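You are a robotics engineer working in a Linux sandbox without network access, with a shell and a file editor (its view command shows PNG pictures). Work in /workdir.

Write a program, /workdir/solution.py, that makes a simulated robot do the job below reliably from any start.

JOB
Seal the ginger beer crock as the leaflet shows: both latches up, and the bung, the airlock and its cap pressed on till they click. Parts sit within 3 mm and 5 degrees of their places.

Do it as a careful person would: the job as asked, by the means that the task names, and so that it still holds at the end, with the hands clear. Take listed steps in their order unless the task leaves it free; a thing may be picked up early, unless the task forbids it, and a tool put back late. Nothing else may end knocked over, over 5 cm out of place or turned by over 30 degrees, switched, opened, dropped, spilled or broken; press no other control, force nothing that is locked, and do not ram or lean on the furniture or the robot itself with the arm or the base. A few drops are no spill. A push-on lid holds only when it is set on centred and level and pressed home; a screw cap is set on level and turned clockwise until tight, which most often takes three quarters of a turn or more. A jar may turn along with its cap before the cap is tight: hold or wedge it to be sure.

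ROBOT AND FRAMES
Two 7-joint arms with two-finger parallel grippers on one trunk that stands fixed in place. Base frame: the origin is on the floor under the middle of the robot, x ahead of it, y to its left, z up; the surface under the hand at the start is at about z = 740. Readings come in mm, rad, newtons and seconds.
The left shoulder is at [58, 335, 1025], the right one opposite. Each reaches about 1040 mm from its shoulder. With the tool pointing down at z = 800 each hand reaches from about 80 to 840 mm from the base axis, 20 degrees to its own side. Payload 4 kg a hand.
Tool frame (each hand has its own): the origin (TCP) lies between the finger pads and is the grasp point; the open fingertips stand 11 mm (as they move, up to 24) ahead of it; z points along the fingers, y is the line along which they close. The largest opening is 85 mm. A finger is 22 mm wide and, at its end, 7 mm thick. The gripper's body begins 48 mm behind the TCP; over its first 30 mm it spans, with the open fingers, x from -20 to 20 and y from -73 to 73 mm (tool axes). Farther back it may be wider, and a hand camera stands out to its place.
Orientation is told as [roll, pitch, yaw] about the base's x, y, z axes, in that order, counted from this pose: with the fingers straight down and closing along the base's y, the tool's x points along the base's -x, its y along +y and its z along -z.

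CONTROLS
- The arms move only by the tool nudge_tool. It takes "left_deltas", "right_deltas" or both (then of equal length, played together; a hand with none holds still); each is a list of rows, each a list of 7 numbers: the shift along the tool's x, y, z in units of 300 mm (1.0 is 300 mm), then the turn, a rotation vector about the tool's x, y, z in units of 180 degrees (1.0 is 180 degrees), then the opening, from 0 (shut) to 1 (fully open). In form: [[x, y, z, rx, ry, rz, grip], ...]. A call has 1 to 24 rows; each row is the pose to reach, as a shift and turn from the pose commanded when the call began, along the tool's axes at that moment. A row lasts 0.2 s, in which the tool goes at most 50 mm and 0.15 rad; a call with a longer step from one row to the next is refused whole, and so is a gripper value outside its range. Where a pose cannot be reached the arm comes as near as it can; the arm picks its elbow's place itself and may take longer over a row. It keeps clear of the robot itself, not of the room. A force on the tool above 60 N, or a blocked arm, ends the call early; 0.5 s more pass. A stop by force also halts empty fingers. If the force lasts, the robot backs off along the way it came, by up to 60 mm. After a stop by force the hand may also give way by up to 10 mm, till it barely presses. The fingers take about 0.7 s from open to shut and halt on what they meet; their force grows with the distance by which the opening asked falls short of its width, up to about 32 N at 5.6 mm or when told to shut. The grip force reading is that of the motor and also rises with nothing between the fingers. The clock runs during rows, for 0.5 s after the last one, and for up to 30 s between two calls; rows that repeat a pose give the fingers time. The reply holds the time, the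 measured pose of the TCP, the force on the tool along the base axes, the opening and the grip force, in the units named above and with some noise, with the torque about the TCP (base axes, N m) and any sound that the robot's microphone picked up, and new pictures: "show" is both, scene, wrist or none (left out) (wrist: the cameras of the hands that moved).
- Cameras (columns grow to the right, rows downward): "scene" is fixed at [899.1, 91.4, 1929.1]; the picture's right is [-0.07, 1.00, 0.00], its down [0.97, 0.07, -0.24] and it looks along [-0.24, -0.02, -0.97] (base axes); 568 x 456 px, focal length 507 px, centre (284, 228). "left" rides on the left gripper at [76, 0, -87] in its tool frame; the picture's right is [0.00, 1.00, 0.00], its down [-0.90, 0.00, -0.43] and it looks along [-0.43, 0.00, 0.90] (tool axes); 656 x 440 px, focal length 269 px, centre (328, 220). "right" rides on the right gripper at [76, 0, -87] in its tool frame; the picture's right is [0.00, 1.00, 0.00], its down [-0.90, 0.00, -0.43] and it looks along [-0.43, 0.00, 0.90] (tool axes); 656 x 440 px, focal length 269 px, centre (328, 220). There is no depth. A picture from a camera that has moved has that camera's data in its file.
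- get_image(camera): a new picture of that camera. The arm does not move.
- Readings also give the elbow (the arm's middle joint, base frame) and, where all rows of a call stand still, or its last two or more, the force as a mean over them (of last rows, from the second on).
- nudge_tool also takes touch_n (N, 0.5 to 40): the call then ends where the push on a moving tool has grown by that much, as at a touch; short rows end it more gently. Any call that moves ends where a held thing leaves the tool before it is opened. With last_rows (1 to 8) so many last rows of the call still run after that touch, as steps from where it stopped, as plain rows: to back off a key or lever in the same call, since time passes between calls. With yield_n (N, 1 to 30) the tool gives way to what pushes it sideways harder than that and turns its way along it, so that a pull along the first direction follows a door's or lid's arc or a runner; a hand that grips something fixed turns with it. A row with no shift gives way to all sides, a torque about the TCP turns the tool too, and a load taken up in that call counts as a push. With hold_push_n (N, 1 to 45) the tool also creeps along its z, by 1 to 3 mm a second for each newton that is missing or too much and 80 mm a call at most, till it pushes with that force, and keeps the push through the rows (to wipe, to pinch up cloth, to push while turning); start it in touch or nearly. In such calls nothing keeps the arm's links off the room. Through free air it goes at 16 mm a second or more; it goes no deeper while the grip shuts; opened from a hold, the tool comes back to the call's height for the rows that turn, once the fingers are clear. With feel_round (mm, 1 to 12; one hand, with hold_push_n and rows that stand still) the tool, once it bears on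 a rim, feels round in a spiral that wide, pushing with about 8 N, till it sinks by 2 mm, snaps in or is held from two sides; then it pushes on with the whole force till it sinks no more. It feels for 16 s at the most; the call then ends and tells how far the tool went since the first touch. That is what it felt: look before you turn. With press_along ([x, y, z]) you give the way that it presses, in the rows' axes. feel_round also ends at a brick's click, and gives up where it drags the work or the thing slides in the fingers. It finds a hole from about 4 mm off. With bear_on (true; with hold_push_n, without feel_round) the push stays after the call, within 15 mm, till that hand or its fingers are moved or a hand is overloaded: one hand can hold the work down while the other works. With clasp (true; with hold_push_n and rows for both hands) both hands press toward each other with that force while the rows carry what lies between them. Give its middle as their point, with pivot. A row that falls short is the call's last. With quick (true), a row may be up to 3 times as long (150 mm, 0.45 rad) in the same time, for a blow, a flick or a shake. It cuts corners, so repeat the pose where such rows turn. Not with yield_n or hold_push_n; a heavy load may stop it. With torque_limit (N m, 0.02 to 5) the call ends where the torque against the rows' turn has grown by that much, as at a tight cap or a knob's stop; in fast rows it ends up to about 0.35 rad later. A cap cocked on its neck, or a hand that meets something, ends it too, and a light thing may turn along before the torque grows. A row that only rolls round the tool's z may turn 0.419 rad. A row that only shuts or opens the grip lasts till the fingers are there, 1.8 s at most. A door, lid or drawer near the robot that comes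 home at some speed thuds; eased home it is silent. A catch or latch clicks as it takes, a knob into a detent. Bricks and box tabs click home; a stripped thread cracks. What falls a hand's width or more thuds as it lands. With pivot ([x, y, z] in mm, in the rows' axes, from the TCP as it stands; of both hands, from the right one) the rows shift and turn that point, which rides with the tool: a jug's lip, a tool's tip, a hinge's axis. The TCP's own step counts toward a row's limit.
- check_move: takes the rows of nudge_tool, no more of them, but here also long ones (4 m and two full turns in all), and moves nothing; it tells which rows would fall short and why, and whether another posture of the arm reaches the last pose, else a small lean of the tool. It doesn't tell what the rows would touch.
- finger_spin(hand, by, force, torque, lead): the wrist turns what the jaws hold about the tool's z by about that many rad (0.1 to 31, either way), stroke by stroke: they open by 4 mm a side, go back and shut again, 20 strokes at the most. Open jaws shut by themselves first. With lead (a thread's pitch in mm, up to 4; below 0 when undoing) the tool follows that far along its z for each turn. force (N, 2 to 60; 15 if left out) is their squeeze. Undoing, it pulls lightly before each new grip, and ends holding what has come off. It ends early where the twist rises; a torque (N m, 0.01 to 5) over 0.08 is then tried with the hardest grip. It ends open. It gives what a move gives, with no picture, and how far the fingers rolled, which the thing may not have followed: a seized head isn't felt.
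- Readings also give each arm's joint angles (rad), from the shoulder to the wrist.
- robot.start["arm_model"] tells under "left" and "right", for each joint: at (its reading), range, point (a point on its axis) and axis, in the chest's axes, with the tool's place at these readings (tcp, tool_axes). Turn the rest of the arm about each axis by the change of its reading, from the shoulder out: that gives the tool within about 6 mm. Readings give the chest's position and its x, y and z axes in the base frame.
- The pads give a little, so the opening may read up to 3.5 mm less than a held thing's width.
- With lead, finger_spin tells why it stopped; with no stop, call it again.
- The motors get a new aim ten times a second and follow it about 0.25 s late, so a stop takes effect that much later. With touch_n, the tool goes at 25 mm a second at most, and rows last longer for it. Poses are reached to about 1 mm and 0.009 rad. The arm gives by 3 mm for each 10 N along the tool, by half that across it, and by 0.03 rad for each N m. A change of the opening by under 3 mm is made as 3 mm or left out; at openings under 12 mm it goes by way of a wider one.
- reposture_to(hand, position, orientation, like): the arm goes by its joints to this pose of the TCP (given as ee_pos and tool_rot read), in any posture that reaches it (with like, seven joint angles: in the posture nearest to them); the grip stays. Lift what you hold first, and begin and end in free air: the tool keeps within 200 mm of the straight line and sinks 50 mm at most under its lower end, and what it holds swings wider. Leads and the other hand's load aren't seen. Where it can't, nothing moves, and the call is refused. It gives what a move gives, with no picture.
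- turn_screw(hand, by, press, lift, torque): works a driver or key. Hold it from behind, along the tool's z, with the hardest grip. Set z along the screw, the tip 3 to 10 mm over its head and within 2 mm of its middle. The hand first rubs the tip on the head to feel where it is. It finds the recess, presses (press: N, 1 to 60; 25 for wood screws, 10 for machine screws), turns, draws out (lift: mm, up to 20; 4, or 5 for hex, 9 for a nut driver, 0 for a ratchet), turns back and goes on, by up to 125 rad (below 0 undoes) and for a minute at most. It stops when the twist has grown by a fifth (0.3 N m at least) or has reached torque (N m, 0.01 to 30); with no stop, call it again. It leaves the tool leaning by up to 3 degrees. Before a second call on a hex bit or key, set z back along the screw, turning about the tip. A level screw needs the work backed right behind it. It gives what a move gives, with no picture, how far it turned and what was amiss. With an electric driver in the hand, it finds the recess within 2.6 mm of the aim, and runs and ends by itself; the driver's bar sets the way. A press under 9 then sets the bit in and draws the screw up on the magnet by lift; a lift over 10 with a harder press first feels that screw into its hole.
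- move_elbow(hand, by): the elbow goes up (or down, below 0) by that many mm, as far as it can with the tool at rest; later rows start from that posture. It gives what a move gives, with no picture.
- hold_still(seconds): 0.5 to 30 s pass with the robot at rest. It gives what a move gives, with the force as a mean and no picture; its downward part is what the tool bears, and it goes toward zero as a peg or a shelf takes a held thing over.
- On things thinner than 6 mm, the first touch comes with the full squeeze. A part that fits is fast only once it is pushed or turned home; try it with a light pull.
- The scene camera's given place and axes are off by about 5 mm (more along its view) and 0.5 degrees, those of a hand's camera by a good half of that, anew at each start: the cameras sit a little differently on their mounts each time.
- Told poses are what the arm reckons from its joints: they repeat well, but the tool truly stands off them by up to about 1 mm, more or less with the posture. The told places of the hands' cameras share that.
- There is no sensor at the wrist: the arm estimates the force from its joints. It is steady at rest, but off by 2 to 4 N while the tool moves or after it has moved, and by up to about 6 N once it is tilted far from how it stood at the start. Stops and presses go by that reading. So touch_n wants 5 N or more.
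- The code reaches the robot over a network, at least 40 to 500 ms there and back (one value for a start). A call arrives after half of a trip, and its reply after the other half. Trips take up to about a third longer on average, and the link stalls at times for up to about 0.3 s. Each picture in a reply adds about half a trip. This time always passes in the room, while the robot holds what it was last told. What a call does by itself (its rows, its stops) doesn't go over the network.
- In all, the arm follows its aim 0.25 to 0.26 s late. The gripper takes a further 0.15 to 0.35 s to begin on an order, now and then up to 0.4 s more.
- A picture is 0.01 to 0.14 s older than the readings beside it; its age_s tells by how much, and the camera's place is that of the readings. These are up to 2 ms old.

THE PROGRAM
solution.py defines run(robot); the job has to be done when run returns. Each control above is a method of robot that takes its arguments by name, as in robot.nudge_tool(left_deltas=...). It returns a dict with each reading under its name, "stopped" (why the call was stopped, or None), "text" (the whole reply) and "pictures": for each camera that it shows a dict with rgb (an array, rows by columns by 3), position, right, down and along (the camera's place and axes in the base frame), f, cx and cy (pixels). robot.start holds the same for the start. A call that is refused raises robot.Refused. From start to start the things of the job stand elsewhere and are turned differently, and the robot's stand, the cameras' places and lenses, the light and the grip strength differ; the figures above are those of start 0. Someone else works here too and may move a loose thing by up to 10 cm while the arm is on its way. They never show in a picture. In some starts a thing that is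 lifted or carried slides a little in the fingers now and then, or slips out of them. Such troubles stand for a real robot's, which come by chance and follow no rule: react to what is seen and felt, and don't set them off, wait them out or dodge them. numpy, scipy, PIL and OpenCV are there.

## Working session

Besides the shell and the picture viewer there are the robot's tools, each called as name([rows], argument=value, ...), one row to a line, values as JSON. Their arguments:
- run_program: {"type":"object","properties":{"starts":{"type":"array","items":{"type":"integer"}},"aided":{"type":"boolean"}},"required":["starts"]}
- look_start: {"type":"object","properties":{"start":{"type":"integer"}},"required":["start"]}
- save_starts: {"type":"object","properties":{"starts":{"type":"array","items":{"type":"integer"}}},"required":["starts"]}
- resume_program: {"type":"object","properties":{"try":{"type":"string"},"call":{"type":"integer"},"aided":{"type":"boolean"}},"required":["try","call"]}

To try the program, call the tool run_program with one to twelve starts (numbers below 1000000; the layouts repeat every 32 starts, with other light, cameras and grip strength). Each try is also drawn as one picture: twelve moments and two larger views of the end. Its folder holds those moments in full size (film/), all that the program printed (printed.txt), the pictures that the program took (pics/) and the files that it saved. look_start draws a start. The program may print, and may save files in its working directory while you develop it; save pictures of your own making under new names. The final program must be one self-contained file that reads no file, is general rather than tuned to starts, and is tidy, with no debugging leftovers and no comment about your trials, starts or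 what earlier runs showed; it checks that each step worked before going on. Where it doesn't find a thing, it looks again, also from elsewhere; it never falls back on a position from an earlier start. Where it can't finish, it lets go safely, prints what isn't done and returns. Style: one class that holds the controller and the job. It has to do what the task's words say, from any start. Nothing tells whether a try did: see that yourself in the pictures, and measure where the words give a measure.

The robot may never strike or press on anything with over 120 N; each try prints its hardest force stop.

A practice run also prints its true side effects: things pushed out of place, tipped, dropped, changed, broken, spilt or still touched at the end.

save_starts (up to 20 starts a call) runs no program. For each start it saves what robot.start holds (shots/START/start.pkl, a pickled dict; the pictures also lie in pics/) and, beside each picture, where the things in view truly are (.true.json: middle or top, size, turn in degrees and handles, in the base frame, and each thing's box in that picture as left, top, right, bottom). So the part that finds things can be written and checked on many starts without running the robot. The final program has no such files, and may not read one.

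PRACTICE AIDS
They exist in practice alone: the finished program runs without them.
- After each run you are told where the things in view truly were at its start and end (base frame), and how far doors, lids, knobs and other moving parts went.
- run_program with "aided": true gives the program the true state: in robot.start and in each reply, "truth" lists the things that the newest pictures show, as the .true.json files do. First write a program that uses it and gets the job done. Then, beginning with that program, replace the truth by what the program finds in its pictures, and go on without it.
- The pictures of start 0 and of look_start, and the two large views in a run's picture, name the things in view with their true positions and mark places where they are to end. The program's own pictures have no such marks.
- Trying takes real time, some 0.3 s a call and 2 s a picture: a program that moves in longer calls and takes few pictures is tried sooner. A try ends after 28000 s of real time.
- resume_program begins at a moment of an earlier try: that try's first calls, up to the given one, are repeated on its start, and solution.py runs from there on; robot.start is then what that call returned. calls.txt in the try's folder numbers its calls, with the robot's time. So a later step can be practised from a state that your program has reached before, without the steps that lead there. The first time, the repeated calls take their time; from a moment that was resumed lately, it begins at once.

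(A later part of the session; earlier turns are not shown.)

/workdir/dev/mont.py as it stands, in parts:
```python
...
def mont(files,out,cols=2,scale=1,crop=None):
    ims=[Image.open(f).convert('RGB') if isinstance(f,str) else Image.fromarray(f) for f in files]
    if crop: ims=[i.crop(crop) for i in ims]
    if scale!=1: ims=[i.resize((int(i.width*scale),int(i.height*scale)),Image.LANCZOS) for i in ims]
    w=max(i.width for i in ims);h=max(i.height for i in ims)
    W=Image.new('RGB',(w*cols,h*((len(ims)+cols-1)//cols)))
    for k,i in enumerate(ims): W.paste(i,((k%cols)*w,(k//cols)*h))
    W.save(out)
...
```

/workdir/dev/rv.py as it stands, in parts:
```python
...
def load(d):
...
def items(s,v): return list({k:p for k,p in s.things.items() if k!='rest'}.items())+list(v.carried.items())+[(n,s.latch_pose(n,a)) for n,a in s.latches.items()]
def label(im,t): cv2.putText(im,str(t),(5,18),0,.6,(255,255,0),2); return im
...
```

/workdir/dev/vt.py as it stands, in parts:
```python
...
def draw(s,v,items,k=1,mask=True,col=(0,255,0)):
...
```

```bash
cd /workdir; sed 's/Inter.*Error//' runs/022_start30/log.txt | awk '/DROP bung/,0' | grep -v -e "take_in \(lid\|ring\|block\|cap\|float\|airlock\)" | cut -c1-130 | head -32; python3 - <<'E'
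from dev.rv import *
start,S=load('022_start31')
s,v=at(start,S,len(S)-1); print({k:p[:3,3].round().tolist() for k,p in s.things.items()}); print(s.things['airlock'], S[-1]['T']['airlock'])
im=[label(draw(s,v,items(s,v),mask=False),'31')]
for d,I in (('022_start53',(-5,-6)),('022_start28',(-5,))):
    start,S=load(d)
    for i in I: s,v=at(start,S,len(S)+i); im.append(label(draw(s,v,[],mask=False),d[-2:]))
mont(im,'m.png',2,1.2)
E
```

```text
[204 t439] DROP bung 0.61 669 -84 919
[205 t441]    nudge r  [663.6, -84.2, 960.1] F [0, -1, -1] w 50.4 ['heard: thud'] 
[207 t443]    lands [738.0, -111.0, 754.0] 180
[207 t443] recover NoneType: None
[218 t464] take_in bung 0.54 737 -108 740 err -1.2 3.2 0.0 tilt 0.0/180
[218 t464] pick bung right cost 8.5 lean 10 open 54
[221 t481] #73 locate bung 0.41 736.8 -109.1 740.0 err -1.2 1.9 0.0 tilt 0.0/180
[223 t483] #74 locate bung 0.00 736.8 -109.1 740.0 err -1.2 1.9 0.0 tilt 0.0/180
[223 t483] recover NoneType: None
[233 t504] take_in bung 0.34 736 -106 740 err -2.0 4.8 0.0 tilt 0.0/180
[235 t515] take_in bung 0.49 737 -111 740 err -1.1 0.2 0.0 tilt 0.0/180
[235 t515] pick bung right cost 10.7 lean 10 open 54
[238 t526] #79 locate bung 0.62 737.6 -108.5 740.0 err -0.4 2.5 0.0 tilt 0.0/180
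[240 t528] #80 locate bung 0.58 738.3 -109.6 740.0 err 0.3 1.4 0.0 tilt 0.0/180
[242 t532]    nudge r {'touch_n': 12} [738.6, -112.3, 779.9] F [-1, 0, -1] w 54.4  
[244 t534] #81 hold bung 0.44 d 0.0 -0.0 0.0 w 20.0 err 0.2 1.4 0.0 tilt 0.0/179 true -3.5 -0.2 27.0
[247 t538] #82 hold bung 0.42 d -0.0 -0.0 0.0 w 20.0 err -0.9 1.1 -0.8 tilt 0.1/179 true -3.0 0.9 26.3
[250 t542] #83 hold bung 0.48 d -2.0 0.0 11.5 w 20.0 err -0.7 2.2 -11.4 tilt 0.2/179 true -4.2 0.7 27.2
[250 t542] #83 locate lid 0.80 622.0 19.9 852.0 err -0.0 1.9 0.0 tilt 0.0/0
[253 t545] #84 hold bung 0.54 d -0.0 0.0 0.0 w 20.0 err -0.1 1.5 -12.3 tilt 0.2/179 true -3.4 0.1 26.4
[253 t545] #84 locate lid 0.79 622.1 19.9 852.0 err 0.1 1.9 0.0 tilt 0.0/0
[255 t549]    nudge r {'touch_n': 7} [622.0, 17.2, 926.7] F [0, 0, 1] w 20.0  stopped in row 9 (right hand): the force on the tool
[256 t552]    nudge r {'hold_push_n': 15} [622.4, 17.4, 926.5] F [-5, -3, 14] w 20.4  
[257 t554]    nudge r {'hold_push_n': 22} [622.5, 17.6, 926.3] F [-5, -2, 22] w 20.4  
[258 t557]    nudge r {'hold_push_n': 29} [622.9, 17.9, 925.1] F [-6, -4, 28] w 20.4  
[259 t559]    nudge r {'hold_push_n': 36} [623.0, 18.5, 924.8] F [-9, -5, 35] w 20.4  
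[260 t562]    nudge r {'hold_push_n': 2} [622.5, 18.3, 925.0] F [1, 3, 3] w 20.4  
[261 t562] #85 hold bung 0.52 d 2.6 0.0 0.4 w 20.4 err -0.5 3.9 -13.6 tilt 4.3/179 true -3.9 0.5 24.9
[262 t562] #86 locate lid 0.72 622.4 19.9 852.0 err 0.4 1.9 0.0 tilt 0.0/0
[268 t577] #87 locate lid 0.87 621.4 17.4 852.0 err -0.6 -0.6 0.0 tilt 0.0/0
[270 t581]    nudge l {'touch_n': 7} [621.5, 17.7, 938.0] F [0, 0, 4] w 0.0  stopped in row 4 (left hand): the force on the tool c
[271 t584]    nudge l {'hold_push_n': 22} [621.6, 17.6, 937.9] F [-4, 3, 23] w 0.0  
{'leaflet': [840.0, 46.0, 740.0], 'crock': [648.0, -69.0, 740.0], 'rest': [611.0, -448.0, 740.0], 'ring': [648.0, -69.0, 844.0], 'lid': [648.0, -69.0, 852.0], 'bung': [648.0, -69.0, 872.0], 'block': [680.0, -286.0, 740.0], 'cap': [700.0, -286.0, 769.0], 'float': [655.0, -286.0, 769.0], 'airlock': [735.0, 65.0, 758.0]}
[[ -0.     0.93  -0.36 734.9 ]
 [ -0.    -0.36  -0.93  64.97]
 [ -1.     0.     0.   757.5 ]
 [  0.     0.     0.     1.  ]] {'name': 'airlock', 'centre': [724.0, 30.0, 757.0], 'size': [35.0, 35.0, 72.0], 'yaw': -22.0, 'tilt': 90, 'foot_top_z': [732.0, 782.0]}
```

View /workdir/m.png

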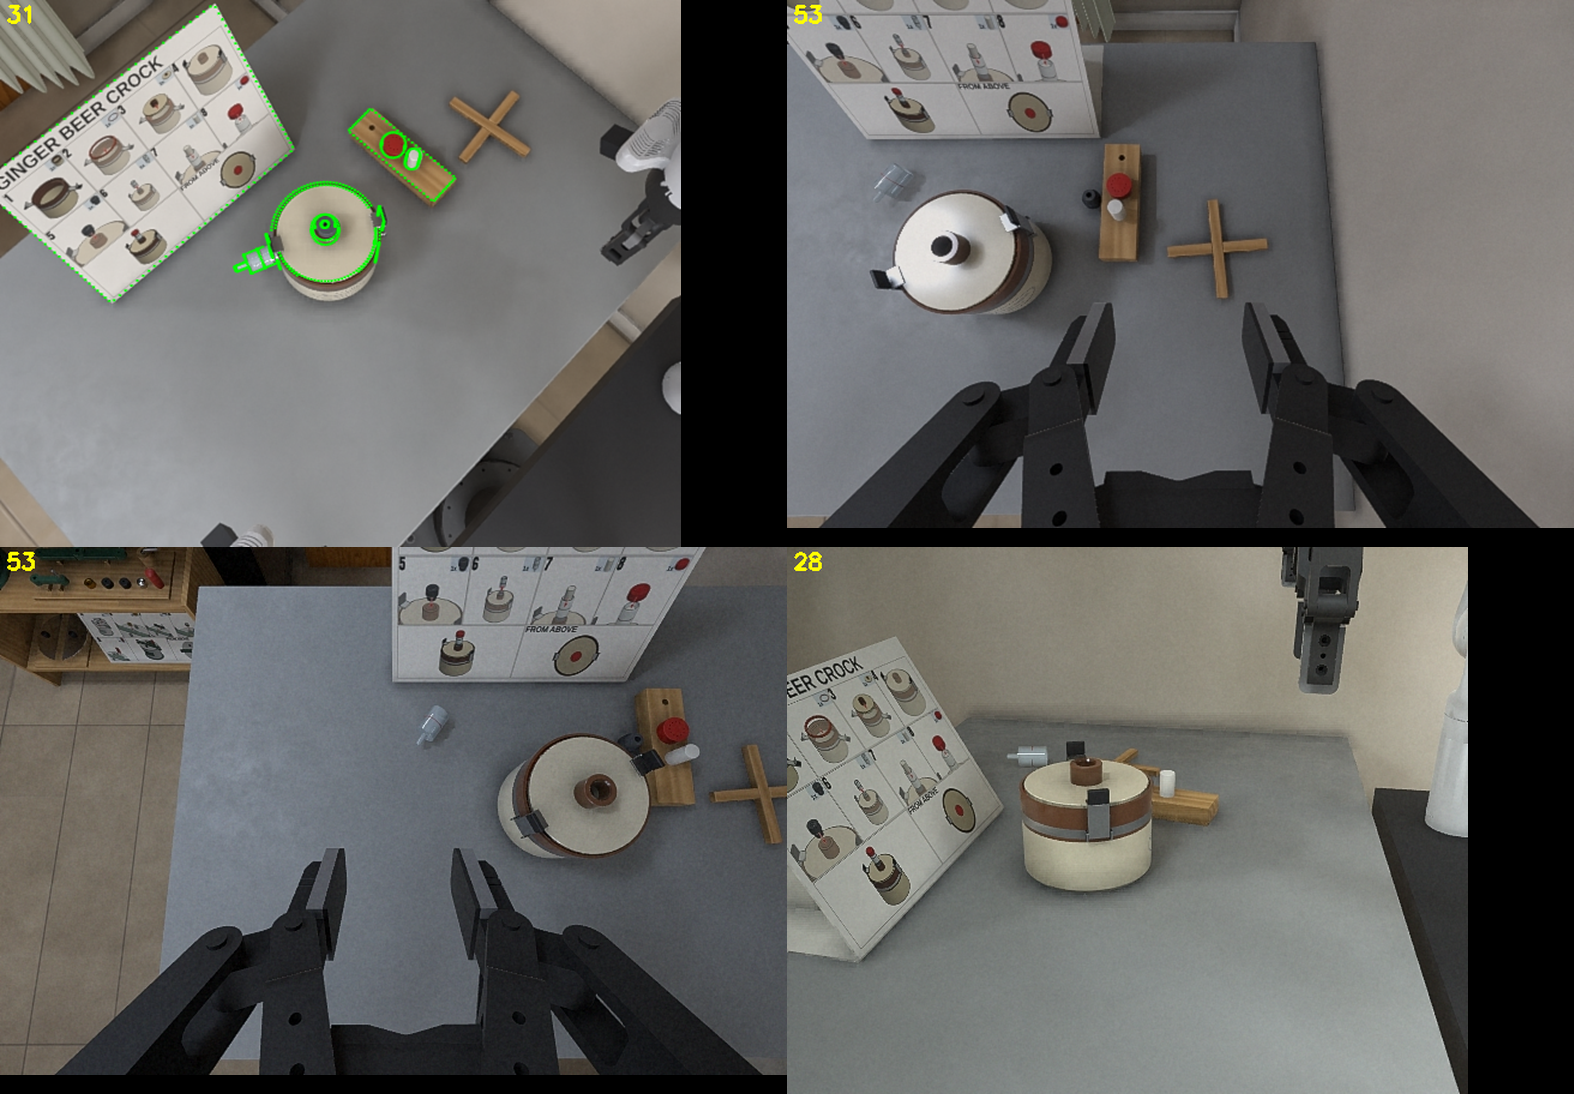

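```bash
cd /workdir && ls && wc -l src/* && cat mk.sh && cat src/a_head.py
```

```text
__pycache__
dev
l.png
lg.sh
m.png
m2.png
mk.sh
pics
runs
shots
solution.py
src
src_bak1
src_bak2
start0
t1.py
t10.py
t11.py
t12.py
t13.py
t14.py
t15.py
t16.py
t17.py
t18.py
t19.py
t2.py
t20.py
t21.py
t22.py
t23.py
t24.py
t25.py
t26.py
t27.py
t28.py
t29.py
t3.py
t4.py
t5.py
t6.py
t7.py
t8.py
t9.py
  183 src/a_head.py
  252 src/b_kin.py
  101 src/c_ctl.py
  211 src/d_vis.py
  229 src/d_vis2.py
  214 src/e_track.py
  415 src/f_job.py
 1605 total
cd /workdir; if [ "$1" = final ]; then cat src/*.py > solution.py; else (cat src/*.py dev/wrap.py; echo "_CFG=dict($1)") > solution.py; fi; python3 -m py_compile solution.py
"""Seal the ginger beer crock: ring, lid, both latches, bung, airlock, float, cap.

Lengths are in mm and angles in rad. A pose is a 4x4 matrix in the base frame. The pose of a
round part has its origin in the middle of the part's foot and its z along the part's axis.
"""
import itertools
import warnings
from types import SimpleNamespace as Record

import cv2
import numpy as np
from numpy.linalg import inv, norm
from scipy.optimize import least_squares
from scipy.sparse.csgraph import dijkstra
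from scipy.spatial.transform import Rotation

HANDS = ("left", "right")
TABLE = 740.0
UP = np.array([0.0, 0.0, 1.0])
DOWN = np.diag([-1.0, 1.0, -1.0, 1.0])
CAMERA = np.array([76.0, 0.0, -87.0])
CAMERA_PITCH = 0.445
FULL_OPEN = 85.0

# The straight edges of a fully open finger that its hand's camera sees, in the tool frame.
FINGER_EDGES = np.array([[(11, 48.95, -24), (11, 48.95, 4)], [(11, 43.8, -24), (11, 43.8, 4)],
                         [(11, 45, -26.6), (11, 48, -26.6)], [(7, 42.5, 10.8), (-6, 42.5, 10.8)],
                         [(-11, 42.5, 1), (-11, 42.5, -21)]])

# Each round thing is a stack of tubes: (radius, bore, from height, to height).
STACKS = {
    "crock": [(86.0, 71.2, 0.0, 104.0), (86.0, 81.0, 104.0, 117.7)],
    "ring": [(79.5, 72.0, 0.0, 8.0)],
    "lid": [(79.5, 0.0, 0.0, 10.0), (21.0, 0.0, 10.0, 34.0)],
    "bung": [(11.5, 0.0, 0.0, 14.0), (16.0, 0.0, 14.0, 28.0)],
    "airlock": [(5.0, 0.0, 0.0, 22.0), (17.5, 0.0, 22.0, 72.0)],
    "float": [(11.5, 0.0, 0.0, 37.0)],
    "cap": [(21.0, 0.0, 0.0, 15.0)],
}

# The circles that show on each: (radius, height, facing). One that faces up (1) or down (-1)
# shows only against what lies behind it; one with 0 is a change of colour.
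CIRCLES = {
    "crock": [(86.0, 117.4, 1), (71.2, 74.0, 0)],
    "ring": [(79.5, 8.0, 1), (79.5, 0.0, -1), (72.0, 8.0, -1), (72.0, 0.0, 1)],
    "lid": [(79.5, 9.3, 0), (21.0, 33.3, 1), (20.8, 33.7, -1), (21.0, 10.0, 0)],
    "bung": [(15.8, 27.6, 1), (5.8, 28.0, 0), (16.0, 13.0, -1), (9.6, 0.0, -1)],
    "airlock": [(17.5, 71.7, 1), (17.5, 22.2, -1), (4.0, 0.0, -1), (17.6, 47.0, 0)],
    "float": [(11.1, 36.9, 1), (11.4, 0.0, -1)],
    "cap": [(21.0, 14.5, 1), (21.0, 0.0, -1)],
}
# Fainter ones, which show from close by.
FINE_CIRCLES = {
    "bung": [(15.6, 28.2, -1)],
    "airlock": [(17.4, 72.2, -1), (15.05, 72.0, 0)],
    "float": [(11.0, 36.9, -1)],
    "cap": [(21.0, 14.5, -1)],
}

# Colours against the table's, as (log red/green, log blue/green, log brightness): mean and spread.
COLOURS = {
    "crock": ((0.26, -0.21, -0.6), (0.11, 0.11, 0.4)),
    "ring": ((0.73, -0.41, -0.42), (0.17, 0.15, 0.35)),
    "lid": ((0.01, -0.09, 0.48), (0.07, 0.07, 0.22)),
    "block": ((0.2, -0.33, -0.15), (0.08, 0.09, 0.3)),
    "bung": ((-0.04, 0.05, -0.55), (0.08, 0.08, 0.25)),
    "airlock": ((-0.07, 0.05, 0.27), (0.06, 0.05, 0.16)),
    "float": ((0.0, -0.02, 0.45), (0.07, 0.06, 0.25)),
    "cap": ((1.08, -0.1, -0.62), (0.22, 0.12, 0.4)),
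    "table": ((0.0, 0.0, 0.0), (0.04, 0.04, 0.4)),
    "leaflet": ((0.0, -0.02, 0.5), (0.08, 0.08, 0.27)),
}
# A circle on a part's upper face that has its colour: (radius, height).
FACES = {"ring": (75.7, 8.0), "lid": (55.0, 10.0), "bung": (11.0, 28.0), "float": (5.0, 37.0), "cap": (12.0, 15.0)}

# How each part is fitted. seat: the height of its foot over the crock's when it is in place; depth:
# how far it is lowered after it first meets what takes it; width, middle: the width and height at
# which it is held; floor: the height on it that the fingertips stay above; squeeze: the opening
# asked; rim: for a part that is dropped in, the height that the fingertips can't pass.
PARTS = {
    "ring": Record(seat=104, depth=12, width=8, middle=4, floor=1, squeeze=0, rim=118),
    "lid": Record(seat=112, depth=6, width=42, middle=26, floor=14, squeeze=0, rim=None),
    "bung": Record(seat=132, depth=14, width=32, middle=23, floor=16, squeeze=0, rim=None),
    "airlock": Record(seat=138, depth=22, width=35, middle=47, floor=25, squeeze=0, rim=None),
    "float": Record(seat=166, depth=22, width=23, middle=33, floor=24, squeeze=20, rim=210),
    "cap": Record(seat=198, depth=12, width=42, middle=9, floor=3, squeeze=0, rim=None),
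}
SMALL = ("bung", "airlock", "float", "cap")
STEPS = ("ring", "lid", "first latch", "second latch", "bung", "airlock", "float", "cap")
SNAPPING = ("bung", "airlock", "cap")
RING_WALL = 75.7
HOVER = 60.0
SURE = 0.42
ATTEMPTS = 7
BLOCK = np.array([200.0, 60.0, 29.0])
REST = np.array([170.0, 18.0, 12.0])
BOXES = {"block": [BLOCK], "rest": [REST, REST[[1, 0, 2]]]}
BOARD = Record(width=422.0, length=303.0, lean=0.52)
LATCHES = ("first latch", "second latch")
LATCH = Record(radius=90.5, height=85.0, tab=48.0, open=np.radians(100))


def turn(axis, angle):
    """Poses turned about x, y or z (axis 0, 1 or 2)."""
    angle = np.asarray(angle, float)
    pose = np.zeros(angle.shape + (4, 4)) + np.eye(4)
    i, j = (axis + 1) % 3, (axis + 2) % 3
    pose[..., i, i] = pose[..., j, j] = np.cos(angle)
    pose[..., j, i] = np.sin(angle)
    pose[..., i, j] = -np.sin(angle)
    return pose


def shift(x=0.0, y=0.0, z=0.0):
    """Poses shifted along x, y and z."""
    step = np.stack(np.broadcast_arrays(x, y, z), -1)
    pose = np.zeros(step.shape[:-1] + (4, 4)) + np.eye(4)
    pose[..., :3, 3] = step
    return pose


def pose_of(position, rotation_vector=(0.0, 0.0, 0.0)):
    pose = shift(*position)
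    pose[:3, :3] = Rotation.from_rotvec(rotation_vector).as_matrix()
    return pose


def step_of(pose):
    """The shift and the rotation vector of a pose."""
    return pose[:3, 3], Rotation.from_matrix(pose[:3, :3]).as_rotvec()


def apply(pose, points):
    return points @ pose[..., :3, :3].swapaxes(-1, -2) + pose[..., None, :3, 3]


def unit(vectors):
    return vectors / np.maximum(norm(vectors, axis=-1, keepdims=True), 1e-9)


def round_angles(count):
    return np.arange(count) * 2 * np.pi / count


def circle(radius, height, count):
    angles = round_angles(count)
    return np.stack([radius * np.cos(angles), radius * np.sin(angles), np.full(count, height)], 1)


def hinge(values):
    return np.maximum(values, 0.0)


def fingertip(opening):
    """How far the fingertips stand ahead of the TCP."""
    return np.sqrt(57.15 ** 2 - (opening / 2 - 6) ** 2) - 33.15


class CrockSealer:
    """Plans and runs the arms, finds the things in the pictures and does the job."""

    def __init__(self, robot):
        self.robot = robot
        self.state = robot.start
        self.mount = {}
        self.raised = {camera: np.zeros(3) for camera in HANDS + ("scene",)}
        self.arms = {hand: self.read_arm(hand) for hand in HANDS}
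        self.opening = {hand: min(self.width(hand), FULL_OPEN) for hand in HANDS}
        self.aim = {hand: self.tool(hand) for hand in HANDS}
        self.held = dict.fromkeys(HANDS)
        self.things = {}
        self.seated = []
        self.let_go_at = {}
        self.latches = {}
        self.surveyed = False
        self.upset = False
        self.heard = ""
        self.parked = {}
        self.random = np.random.default_rng(0)
        balls = np.vstack([self.body(hand, self.joints(hand)) for hand in HANDS])
        self.free_y = [min((balls[:, 1] - balls[:, 3]).min(), -425.0),
                       max((balls[:, 1] + balls[:, 3]).max(), 425.0)]
```

```bash
cd /workdir && cat src/f_job.py
```

```text
    # ------------------------------------------------------------------ handling parts

    @staticmethod
    def expect(stopped):
        if stopped:
            raise InterruptedError(stopped)

    def gripping(self, hand, name):
        part = PARTS[name]
        return max(part.squeeze + 1.2, 0.6 * part.width) < self.width(hand)

    @staticmethod
    def grips(name, leans, lying):
        """Tool poses in a part's frame that hold it across its axis and lean from it by these angles."""
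        part, sine, cosine = PARTS[name], np.abs(np.sin(leans)), np.cos(leans)
        if name == "ring":
            walls = shift(0, np.array([1, -1, 1, -1]) * RING_WALL, part.floor + np.array([0, 0, 2, 2]))
            return (walls[:, None] @ turn(1, leans) @ DOWN @ shift(z=-fingertip(part.width))).reshape(-1, 4, 4)
        height = np.maximum(part.middle, part.floor + 11 * sine + 7 * cosine)
        depth = np.minimum(12, (height - part.floor - 11 * sine) / np.maximum(cosine, 0.01))
        if lying:
            depth = np.minimum(depth, (part.width / 2 - 3.5 - 11 * np.abs(cosine)) / np.maximum(sine, 0.01))
        return shift(z=height) @ turn(1, leans) @ DOWN @ shift(z=depth - fingertip(part.width))

    @staticmethod
    def approaches(grasps):
        """For tool poses at a grasp: the poses high above it, just behind it, at it and lifted."""
        hover = grasps @ shift(z=-HOVER)
        return np.stack([shift(z=80) @ hover, hover, grasps, shift(z=110) @ grasps], -3)

    def releases(self, name, grips):
        """For grips on an upright part: the tool poses at which it is let go in its place."""
        part, crock = PARTS[name], shift(*self.things["crock"][:3, 3])
        if not part.rim:
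            return crock @ shift(z=part.seat) @ grips
        tips = (grips @ shift(z=fingertip(part.width)))[..., :3, 3]
        lowest = tips[..., 2] - 11 * np.abs(grips[..., 2, 0])
        if name == "ring":
            # Its far side is dipped into the mouth first.
            wall = turn(2, np.arctan2(tips[..., 1], tips[..., 0])) @ shift(RING_WALL)
            grips = wall @ turn(1, -0.06) @ inv(wall) @ grips
        return crock @ shift(z=np.maximum(part.rim + 2 - lowest, part.seat)) @ grips

    def placings(self, name, grips):
        """For each grip and way round: the poses to look at a part's place, over it, in it and drawn back."""
        last, depth = self.releases(name, turn(2, round_angles(24)) @ grips[..., None, :, :]), PARTS[name].depth
        peek = shift(z=depth + 45) @ last @ shift(y=110 * (name == "lid"))
        return np.stack([peek, shift(z=depth + 6) @ last, last, last @ shift(z=-HOVER)], -3)

    def plan_pick(self, hand, name):
        """The best way for a hand to take a part so that it can then put it in its place."""
        pose, opening = self.things[name], PARTS[name].width + 22
        lying = self.lying(name)
        leans = np.radians([0, 10, 20, 32] if not lying else [32, 45, 58, 72, 82, 90])
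        leans = np.union1d(leans, -leans)
        grips = self.grips(name, leans, lying)
        spun = turn(2, round_angles(2 if lying else 24)) @ grips[:, None]
        tools = self.approaches(pose @ spun)
        taking, first = self.rate(hand, tools, opening, skip=(name,))
        placing, second = self.rate(hand, self.placings(name, grips), opening, skip=(name,))
        awkward = 4 * (np.abs(leans) - 0.9) ** 2 if lying else 8 * np.abs(leans)
        awkward = awkward + 3 * (lying & (leans < 0))
        awkward = np.resize(awkward, len(grips)) + 0.5 * (name == "ring") * (grips[:, 2, 3] - grips[:, 2, 3].min())
        costs = (taking + awkward[:, None] + self.effort(self.joints(hand), first)
                 + (placing[:, None] + self.effort(first[:, :, None], second[:, None])).min(-1))
        best = np.unravel_index(costs.argmin(), costs.shape)
        if np.isfinite(costs[best]):
            return Record(hand=hand, cost=costs[best], tools=tools[best], angles=first[best],
                          grip=spun[best], opening=opening)
        return None

    def plan_fetch(self, hand, name):
        """The best way for a hand to take a part by any grip, only to lay it down elsewhere."""
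        pose, length = self.things[name], STACKS[name][-1][3]
        lying = self.lying(name)
        leans = np.radians(np.arange(30, 151, 15) if lying else np.arange(0, 61, 15))
        across = turn(2, round_angles(2 if lying else 24))[:, None] @ self.grips(name, np.append(leans, -leans), lying)
        options = [(across, PARTS[name].width + 22, 0)]
        if lying and name == "airlock":
            ends = turn(2, round_angles(36))[:, None] @ turn(0, np.array([1, -1]) * np.pi / 2) @ DOWN
            options.append((shift(z=length / 2) @ ends @ shift(z=8 - fingertip(length)), FULL_OPEN, 3))
        plans = []
        for grips, opening, cost in options:
            plan = self.choose(hand, self.approaches(pose @ grips), cost + 5 * (1 + (pose @ grips)[..., 2, 2]),
                               opening, skip=(name,))
            if plan:
                plans.append(Record(**vars(plan), grip=grips[plan.index], opening=opening))
        return self.cheapest(plans)

    def pick(self, name, plan):
        """Take a part and lift it."""
        hand = plan.hand
        self.set_opening(hand, plan.opening)
        self.travel(plan)
        for step in (1, 2):
            axis = self.things[name][:3, 2]
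            self.locate([name], self.look(hand))
            if axis @ self.things[name][:3, 2] < 0:
                raise InterruptedError(f"the {name} lies the other way round")
            tools = self.approaches(self.things[name] @ plan.grip)
            if step == 1:
                self.expect(self.glide(hand, tools[1]))
        self.expect(self.glide(hand, tools[2] @ shift(z=-35)) or self.glide(hand, tools[2], pace=5, touch_n=12))
        self.set_opening(hand, PARTS[name].squeeze)
        if not self.gripping(hand, name):
            self.set_opening(hand, plan.opening)
            raise InterruptedError(f"the fingers missed the {name}")
        pose = inv(self.tool(hand)) @ self.things.pop(name)
        self.held[hand] = Record(name=name, pose=shift(y=(inv(plan.grip) - pose)[1, 3]) @ pose,
                                 down=-self.tool(hand)[2, :3])
        self.check_hold(hand, self.look(hand))
        self.expect(self.glide(hand, shift(z=25) @ self.aim[hand], pace=8) or self.glide(hand, tools[3], pace=25))
        self.check_hold(hand, self.look(hand))

    def over_crock(self, hand, rise):
        """The tool pose, nearest to the present one, that is so far over where the part is let go."""
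        held = self.held[hand]
        part = self.aim[hand] @ held.pose
        righting = Rotation.align_vectors([UP], [part[:3, 2]])[0].as_rotvec()
        grip = pose_of(np.zeros(3), righting) @ shift(*-part[:3, 3]) @ self.aim[hand]
        return shift(z=rise) @ self.releases(held.name, grip)

    def push(self, hand, force, rows=6, **options):
        """Press straight down with a force."""
        down = (self.tool(hand)[:3, :3].T @ -UP).tolist()
        return self.stay(hand, rows, hold_push_n=force, press_along=down, **options)

    def press(self, hand):
        """Press harder and harder until the part snaps in, then ease off; gives whether it did."""
        for force in (22, 29, 36):
            if "snap" not in self.heard:
                self.expect(self.push(hand, force, rows=8))
        self.push(hand, 2, rows=10)
        return "snap" in self.heard

    def let_go(self, hand):
        """Open the fingers and draw the hand back."""
        held, self.held[hand] = self.held[hand], None
        self.things[held.name] = self.tool(hand) @ held.pose
        self.let_go_at[held.name] = self.things[held.name][:3, 3]
        self.set_opening(hand, self.width(hand) + 12)
        self.expect(self.glide(hand, self.aim[hand] @ shift(z=-HOVER), pace=15))

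    def set_down(self, hand):
        """Lay the held part on a free spot of the table that is easy to reach."""
        held = self.held[hand]
        spots = self.table_grid(60.0, TABLE)[3:-5, 5:-5].reshape(-1, 3)
        room = np.min(self.distances(spots + 20 * UP, self.solids()), 0) - STACKS[held.name][-1][0]
        costs = norm(spots[:, :2] - [500, self.arms[hand].side * 280], axis=1) / 60 + hinge(150 - room) / 10
        best = np.argsort(np.where(room > 50, costs, np.inf))[:6]
        ways = self.ways_to_rest(held.name)[0]
        poses = shift(*spots[best].T)[:, None, None] @ ways[:, None]
        tools = poses @ turn(2, round_angles(24)) @ inv(held.pose)
        toward = unit(self.arms[hand].shoulder[:2] - spots[best, :2])
        costs = (costs[best, None, None] + 5 * (1 + tools[..., 2, 2])
                 - 2 * (poses[..., :2, 2] * toward[:, None, None]).sum(-1))
        plan = self.choose(hand, np.stack([shift(z=130) @ tools, tools, tools @ shift(z=-HOVER)], -3), costs,
                           min(self.width(hand) + 12, FULL_OPEN))
        if not plan:
            raise InterruptedError(f"no room to lay the {held.name} down")
        self.travel(plan)
        self.check_hold(hand, self.look(hand))
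        self.expect(self.glide(hand, shift(z=25) @ plan.tools[1], pace=25))
        self.glide(hand, shift(z=-5) @ plan.tools[1], pace=3, touch_n=6)
        self.push(hand, 2)
        self.let_go(hand)
        self.things[held.name] = poses[plan.index[:2]][0]
        self.locate([held.name], self.look(hand))

    def place(self, hand):
        """Put the held part in its place on the crock."""
        name = self.held[hand].name
        part = PARTS[name]
        plan = self.choose(hand, self.placings(name, inv(self.held[hand].pose)), opening=part.width + 12)
        if not plan:
            self.set_down(hand)
            raise InterruptedError(f"the {name} can't be put in as it was held")
        self.travel(plan)
        for _ in range(3):
            for step in range(2):
                view = self.look(hand)
                self.check_hold(hand, view)
                if step == 0 or name != "lid":
                    self.locate_crock(view)
                if step == 0:
                    self.expect(self.glide(hand, self.over_crock(hand, part.depth + 30)))
                self.expect(self.glide(hand, self.over_crock(hand, part.depth + 6), pace=15))
            if self.insert(hand):
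                if "snap" not in self.heard and name != "lid":
                    self.locate_crock(self.look(hand))
                self.let_go(hand)
                return
            self.expect(self.glide(hand, shift(z=25) @ self.aim[hand], pace=10) or self.glide(hand, plan.tools[0]))
        self.set_down(hand)
        raise InterruptedError(f"the {name} doesn't go in")

    def insert(self, hand):
        """Lower the held part into its place and press it if it snaps; gives whether it went in."""
        name = self.held[hand].name
        part, release = PARTS[name], self.over_crock(hand, 0)

        def within(height):
            if not self.gripping(hand, name):
                raise InterruptedError(f"the {name} has slipped out")
            return (self.tool(hand) - self.over_crock(hand, 0))[2, 3] < height

        self.heard, entered = "", 0.6 * part.depth
        touched = self.glide(hand, shift(z=0 if part.rim else -9) @ release, pace=3, touch_n=7)
        if part.rim or not touched:
            return bool(part.rim) and within(entered)
        if name in SNAPPING:
            self.push(hand, 15, rows=8)
        if not within(entered):
            self.push(hand, 15 if name in SNAPPING else 8, feel_round=5)
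        if name in SNAPPING and within(entered) and not self.press(hand):
            self.check_hold(hand, self.look(hand))
        return "snap" in self.heard or within(3.6)

    def press_home(self, name):
        """Press with the fingertips on a part that stands loose in its place."""
        opening = 2 * STACKS[name][-1][0] - 9 if name == "airlock" else 0
        top = self.things[name] @ [0, 0, STACKS[name][-1][3], 1]
        tools, costs = self.vantages(top[:3])
        tools = tools @ shift(z=-fingertip(opening))
        ways = np.stack([shift(z=90) @ tools, shift(z=10) @ tools, shift(z=-8) @ tools], 1)
        plan = self.prepare_hand(lambda hand, _: self.choose(hand, ways, 10 * costs, opening, skip=SMALL), name)
        if not plan:
            raise InterruptedError(f"the {name} is out of reach")
        hand = plan.hand
        self.set_opening(hand, opening)
        self.travel(plan)
        self.locate_crock(self.look(hand))
        aside = shift(*(self.things["crock"][:2, 3] - top[:2]))
        self.expect(self.glide(hand, aside @ plan.tools[1], pace=20))
        self.heard = ""
        if self.glide(hand, aside @ plan.tools[2], pace=3, touch_n=7):
            self.press(hand)
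        sunk = (self.tool(hand) @ [0, 0, fingertip(opening), 1])[2] - STACKS[name][-1][3] - self.seat(name)[2, 3]
        self.expect(self.glide(hand, plan.tools[0], pace=20))
        if "snap" not in self.heard and abs(sunk) > 2.5:
            raise InterruptedError(f"the {name} doesn't snap in")
        return hand

    def confirm(self, name, hand):
        """See that a part sits in its place."""
        self.set_opening(hand, FULL_OPEN)
        view = self.look(hand)
        if name in SMALL:
            self.locate_crock(view)
            found = self.agree(name, shift(z=np.array([0, 0, 12, 24])) @ self.seat(name), [view], 3)
            right = "snap" in self.heard or found.index == 0 and found.score > SURE * 0.6
        else:
            tilts, ways = np.radians([0, 2, 4, 6, 9, 12, 16])[:, None], turn(2, round_angles(12))
            propped = shift(z=RING_WALL * np.sin(tilts)) @ ways @ turn(1, tilts) @ inv(ways)
            found = self.agree(name, self.seat(name) @ propped.reshape(-1, 4, 4), [view], 4)
            pose = self.fit({name: found.pose}, view, found.pose, (2, 2, 1, 0.02, 0.02, 0)) @ found.pose
            right = (found.score * self.tint(name, pose, [view]) > SURE and norm(pose[:2, 2]) < 0.03
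                     and abs((pose - self.seat(name))[2, 3]) < 3.5)
        if not right:
            self.things.pop(name, None)
            self.upset = True
            raise InterruptedError(f"the {name} doesn't sit right")
        self.things[name] = self.seat(name)
        self.seated.append(name)

    def prepare_hand(self, planner, name):
        """The better hand's plan, made anew if that hand's camera has first to be calibrated."""
        plan = self.cheapest(planner(hand, name) for hand in HANDS)
        if plan and plan.hand not in self.mount:
            self.calibrate(plan.hand)
            return planner(plan.hand, name)
        return plan

    def fetch(self, name):
        """Take a part so that it can be put in its place, laying it down anew if need be; gives the hand."""
        for _ in range(3):
            plan = self.prepare_hand(self.plan_pick, name)
            if plan:
                self.pick(name, plan)
                return plan.hand
            plan = self.prepare_hand(self.plan_fetch, name)
            if not plan:
                break
            self.pick(name, plan)
            self.set_down(plan.hand)
        raise InterruptedError(f"the {name} is out of reach")

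    def in_place(self, name):
        """Whether a part that isn't held seems to have dropped into its place."""
        offset = inv(self.seat(name)) @ self.things[name]
        return norm(offset[:2, 3]) < 5 and offset[2, 3] < 9 and offset[2, 2] > np.cos(0.05)

    def fit_part(self, name):
        hand = next((hand for hand, held in self.held.items() if held), None)
        self.heard = ""
        if not hand and name not in self.things:
            raise InterruptedError(f"the {name} hasn't been seen yet")
        if hand or not self.in_place(name):
            hand = hand or self.fetch(name)
            self.place(hand)
        if name in SNAPPING and "snap" not in self.heard:
            hand = self.press_home(name)
        for view in [] if hand else self.look_at(self.seat(name)[:3, 3]):
            hand = view.camera
        if not hand:
            raise InterruptedError(f"the {name} can't be looked at")
        self.confirm(name, hand)

    # ------------------------------------------------------------------ latches

    def latch_path(self, name, first, last, side, roll):
        """Tool poses that carry a latch's tab up till it is shut.

        The tool leans outward by the first angle, in the end by the last, and along the hinge by side.
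        """
        angles = np.linspace(self.latches[name], np.radians(3), 17)
        leans = np.linspace(first, last, 17, axis=-1)
        tabs = self.latch_pose(name, angles) @ shift(z=LATCH.tab) @ turn(1, leans - angles)
        return tabs @ (turn(0, side) @ turn(2, roll))[..., None, :, :] @ DOWN @ shift(z=8 - fingertip(26))

    def plan_latch(self, hand, name):
        ways = np.radians([(first, first + change, side, roll) for first in range(-36, 37, 12) for change in (-12, 0, 12)
                           for side in (-16, -8, 0, 8, 16) for roll in (0, 180)])
        path = self.latch_path(name, *ways.T)
        tools = np.concatenate([self.approaches(path[:, 0])[:, :3], path[:, 4::4], path[:, -1:] @ shift(z=-HOVER)], 1)
        costs = ways ** 2 @ [4, 4, 100, 0] + 2 * (hand not in self.mount)
        plan = self.choose(hand, tools, costs, 48, skip=(name,))
        if plan:
            plan.way = ways[plan.index]
        return plan

    def latch_angle(self, name, view):
        """How far a latch stands open, by one view and a second from elsewhere."""
        angles = np.radians(np.arange(0, 106, 5))
        views = [view] + self.look_at(self.latch_pose(name, 0.0)[:3, 3])
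        return angles[self.agree(name, self.latch_pose(name, angles), views, 2).index]

    def close_latch(self, name):
        plan = self.prepare_hand(self.plan_latch, name)
        if not plan:
            raise InterruptedError(f"the {name} is out of reach")
        hand = plan.hand
        self.set_opening(hand, 48)
        self.travel(plan)
        for step in (1, 2):
            view = self.look(hand)
            self.locate(["lid", "crock", name], view)
            path = self.latch_path(name, *plan.way)
            self.expect(self.glide(hand, path[0] @ shift(z=-HOVER if step == 1 else -25)))
        self.expect(self.glide(hand, path[0], pace=5, touch_n=12))
        self.set_opening(hand, 23.5)
        self.heard = ""
        if not self.glide(hand, *path[1:]) and "click" not in self.heard:
            inward = unit((self.things["crock"] - path[-1])[:3, 3] * [1, 1, 0])
            self.set_opening(hand, 20)
            self.glide(hand, shift(*(7 * inward + 1.5 * UP)) @ self.aim[hand], pace=2, touch_n=25)
        before, self.latches[name] = self.latches[name], 0.0
        self.set_opening(hand, 44)
        self.expect(self.glide(hand, self.aim[hand] @ shift(z=-HOVER), pace=15))
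        if "click" not in self.heard:
            self.latches[name] = self.latch_angle(name, self.look(hand))
            if max(before, self.latches[name]) > 0.1:
                raise InterruptedError(f"the {name} hasn't clicked")
            self.latches[name] = 0.0

    # ------------------------------------------------------------------ the job

    def recover(self, step):
        """Get clear of the work, see what is still in the hands and look at everything again."""
        for hand, held in self.held.items():
            if held and not self.gripping(hand, held.name):
                self.let_go_at[held.name] = (self.tool(hand) @ held.pose)[:3, 3]
                self.held[hand], self.upset = None, True
            if self.tool(hand)[2, 3] < TABLE + 270:
                self.glide(hand, shift(z=60) @ self.aim[hand], pace=20)
        self.survey(step)

    def do(self, step):
        """Do a step, and after any trouble look again and retry it; gives whether it was done."""
        for attempt in range(ATTEMPTS):
            try:
                if attempt or not self.things:
                    self.recover(step)
                if step in LATCHES:
                    self.close_latch(step)
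                else:
                    self.fit_part(step)
                return True
            except (InterruptedError, self.robot.Refused) as trouble:
                print(f"{step}: {trouble}")
        return False

    def stand_clear(self):
        """Lay down whatever is held and take both hands away."""
        for hand in sorted(HANDS, key=lambda hand: not self.held[hand]):
            for _ in range(3):
                try:
                    if self.held[hand] and self.gripping(hand, self.held[hand].name):
                        self.set_down(hand)
                    self.held[hand] = None
                    self.park(hand)
                    break
                except (InterruptedError, self.robot.Refused):
                    self.glide(hand, shift(z=40) @ self.aim[hand], pace=20)

    def run(self):
        left = list(STEPS)
        while left and self.do(left[0]):
            left.pop(0)
        self.stand_clear()
        print("Not done: " + ", ".join(left) + "." if left else "The crock is sealed.")


def run(robot):
    CrockSealer(robot).run()
```

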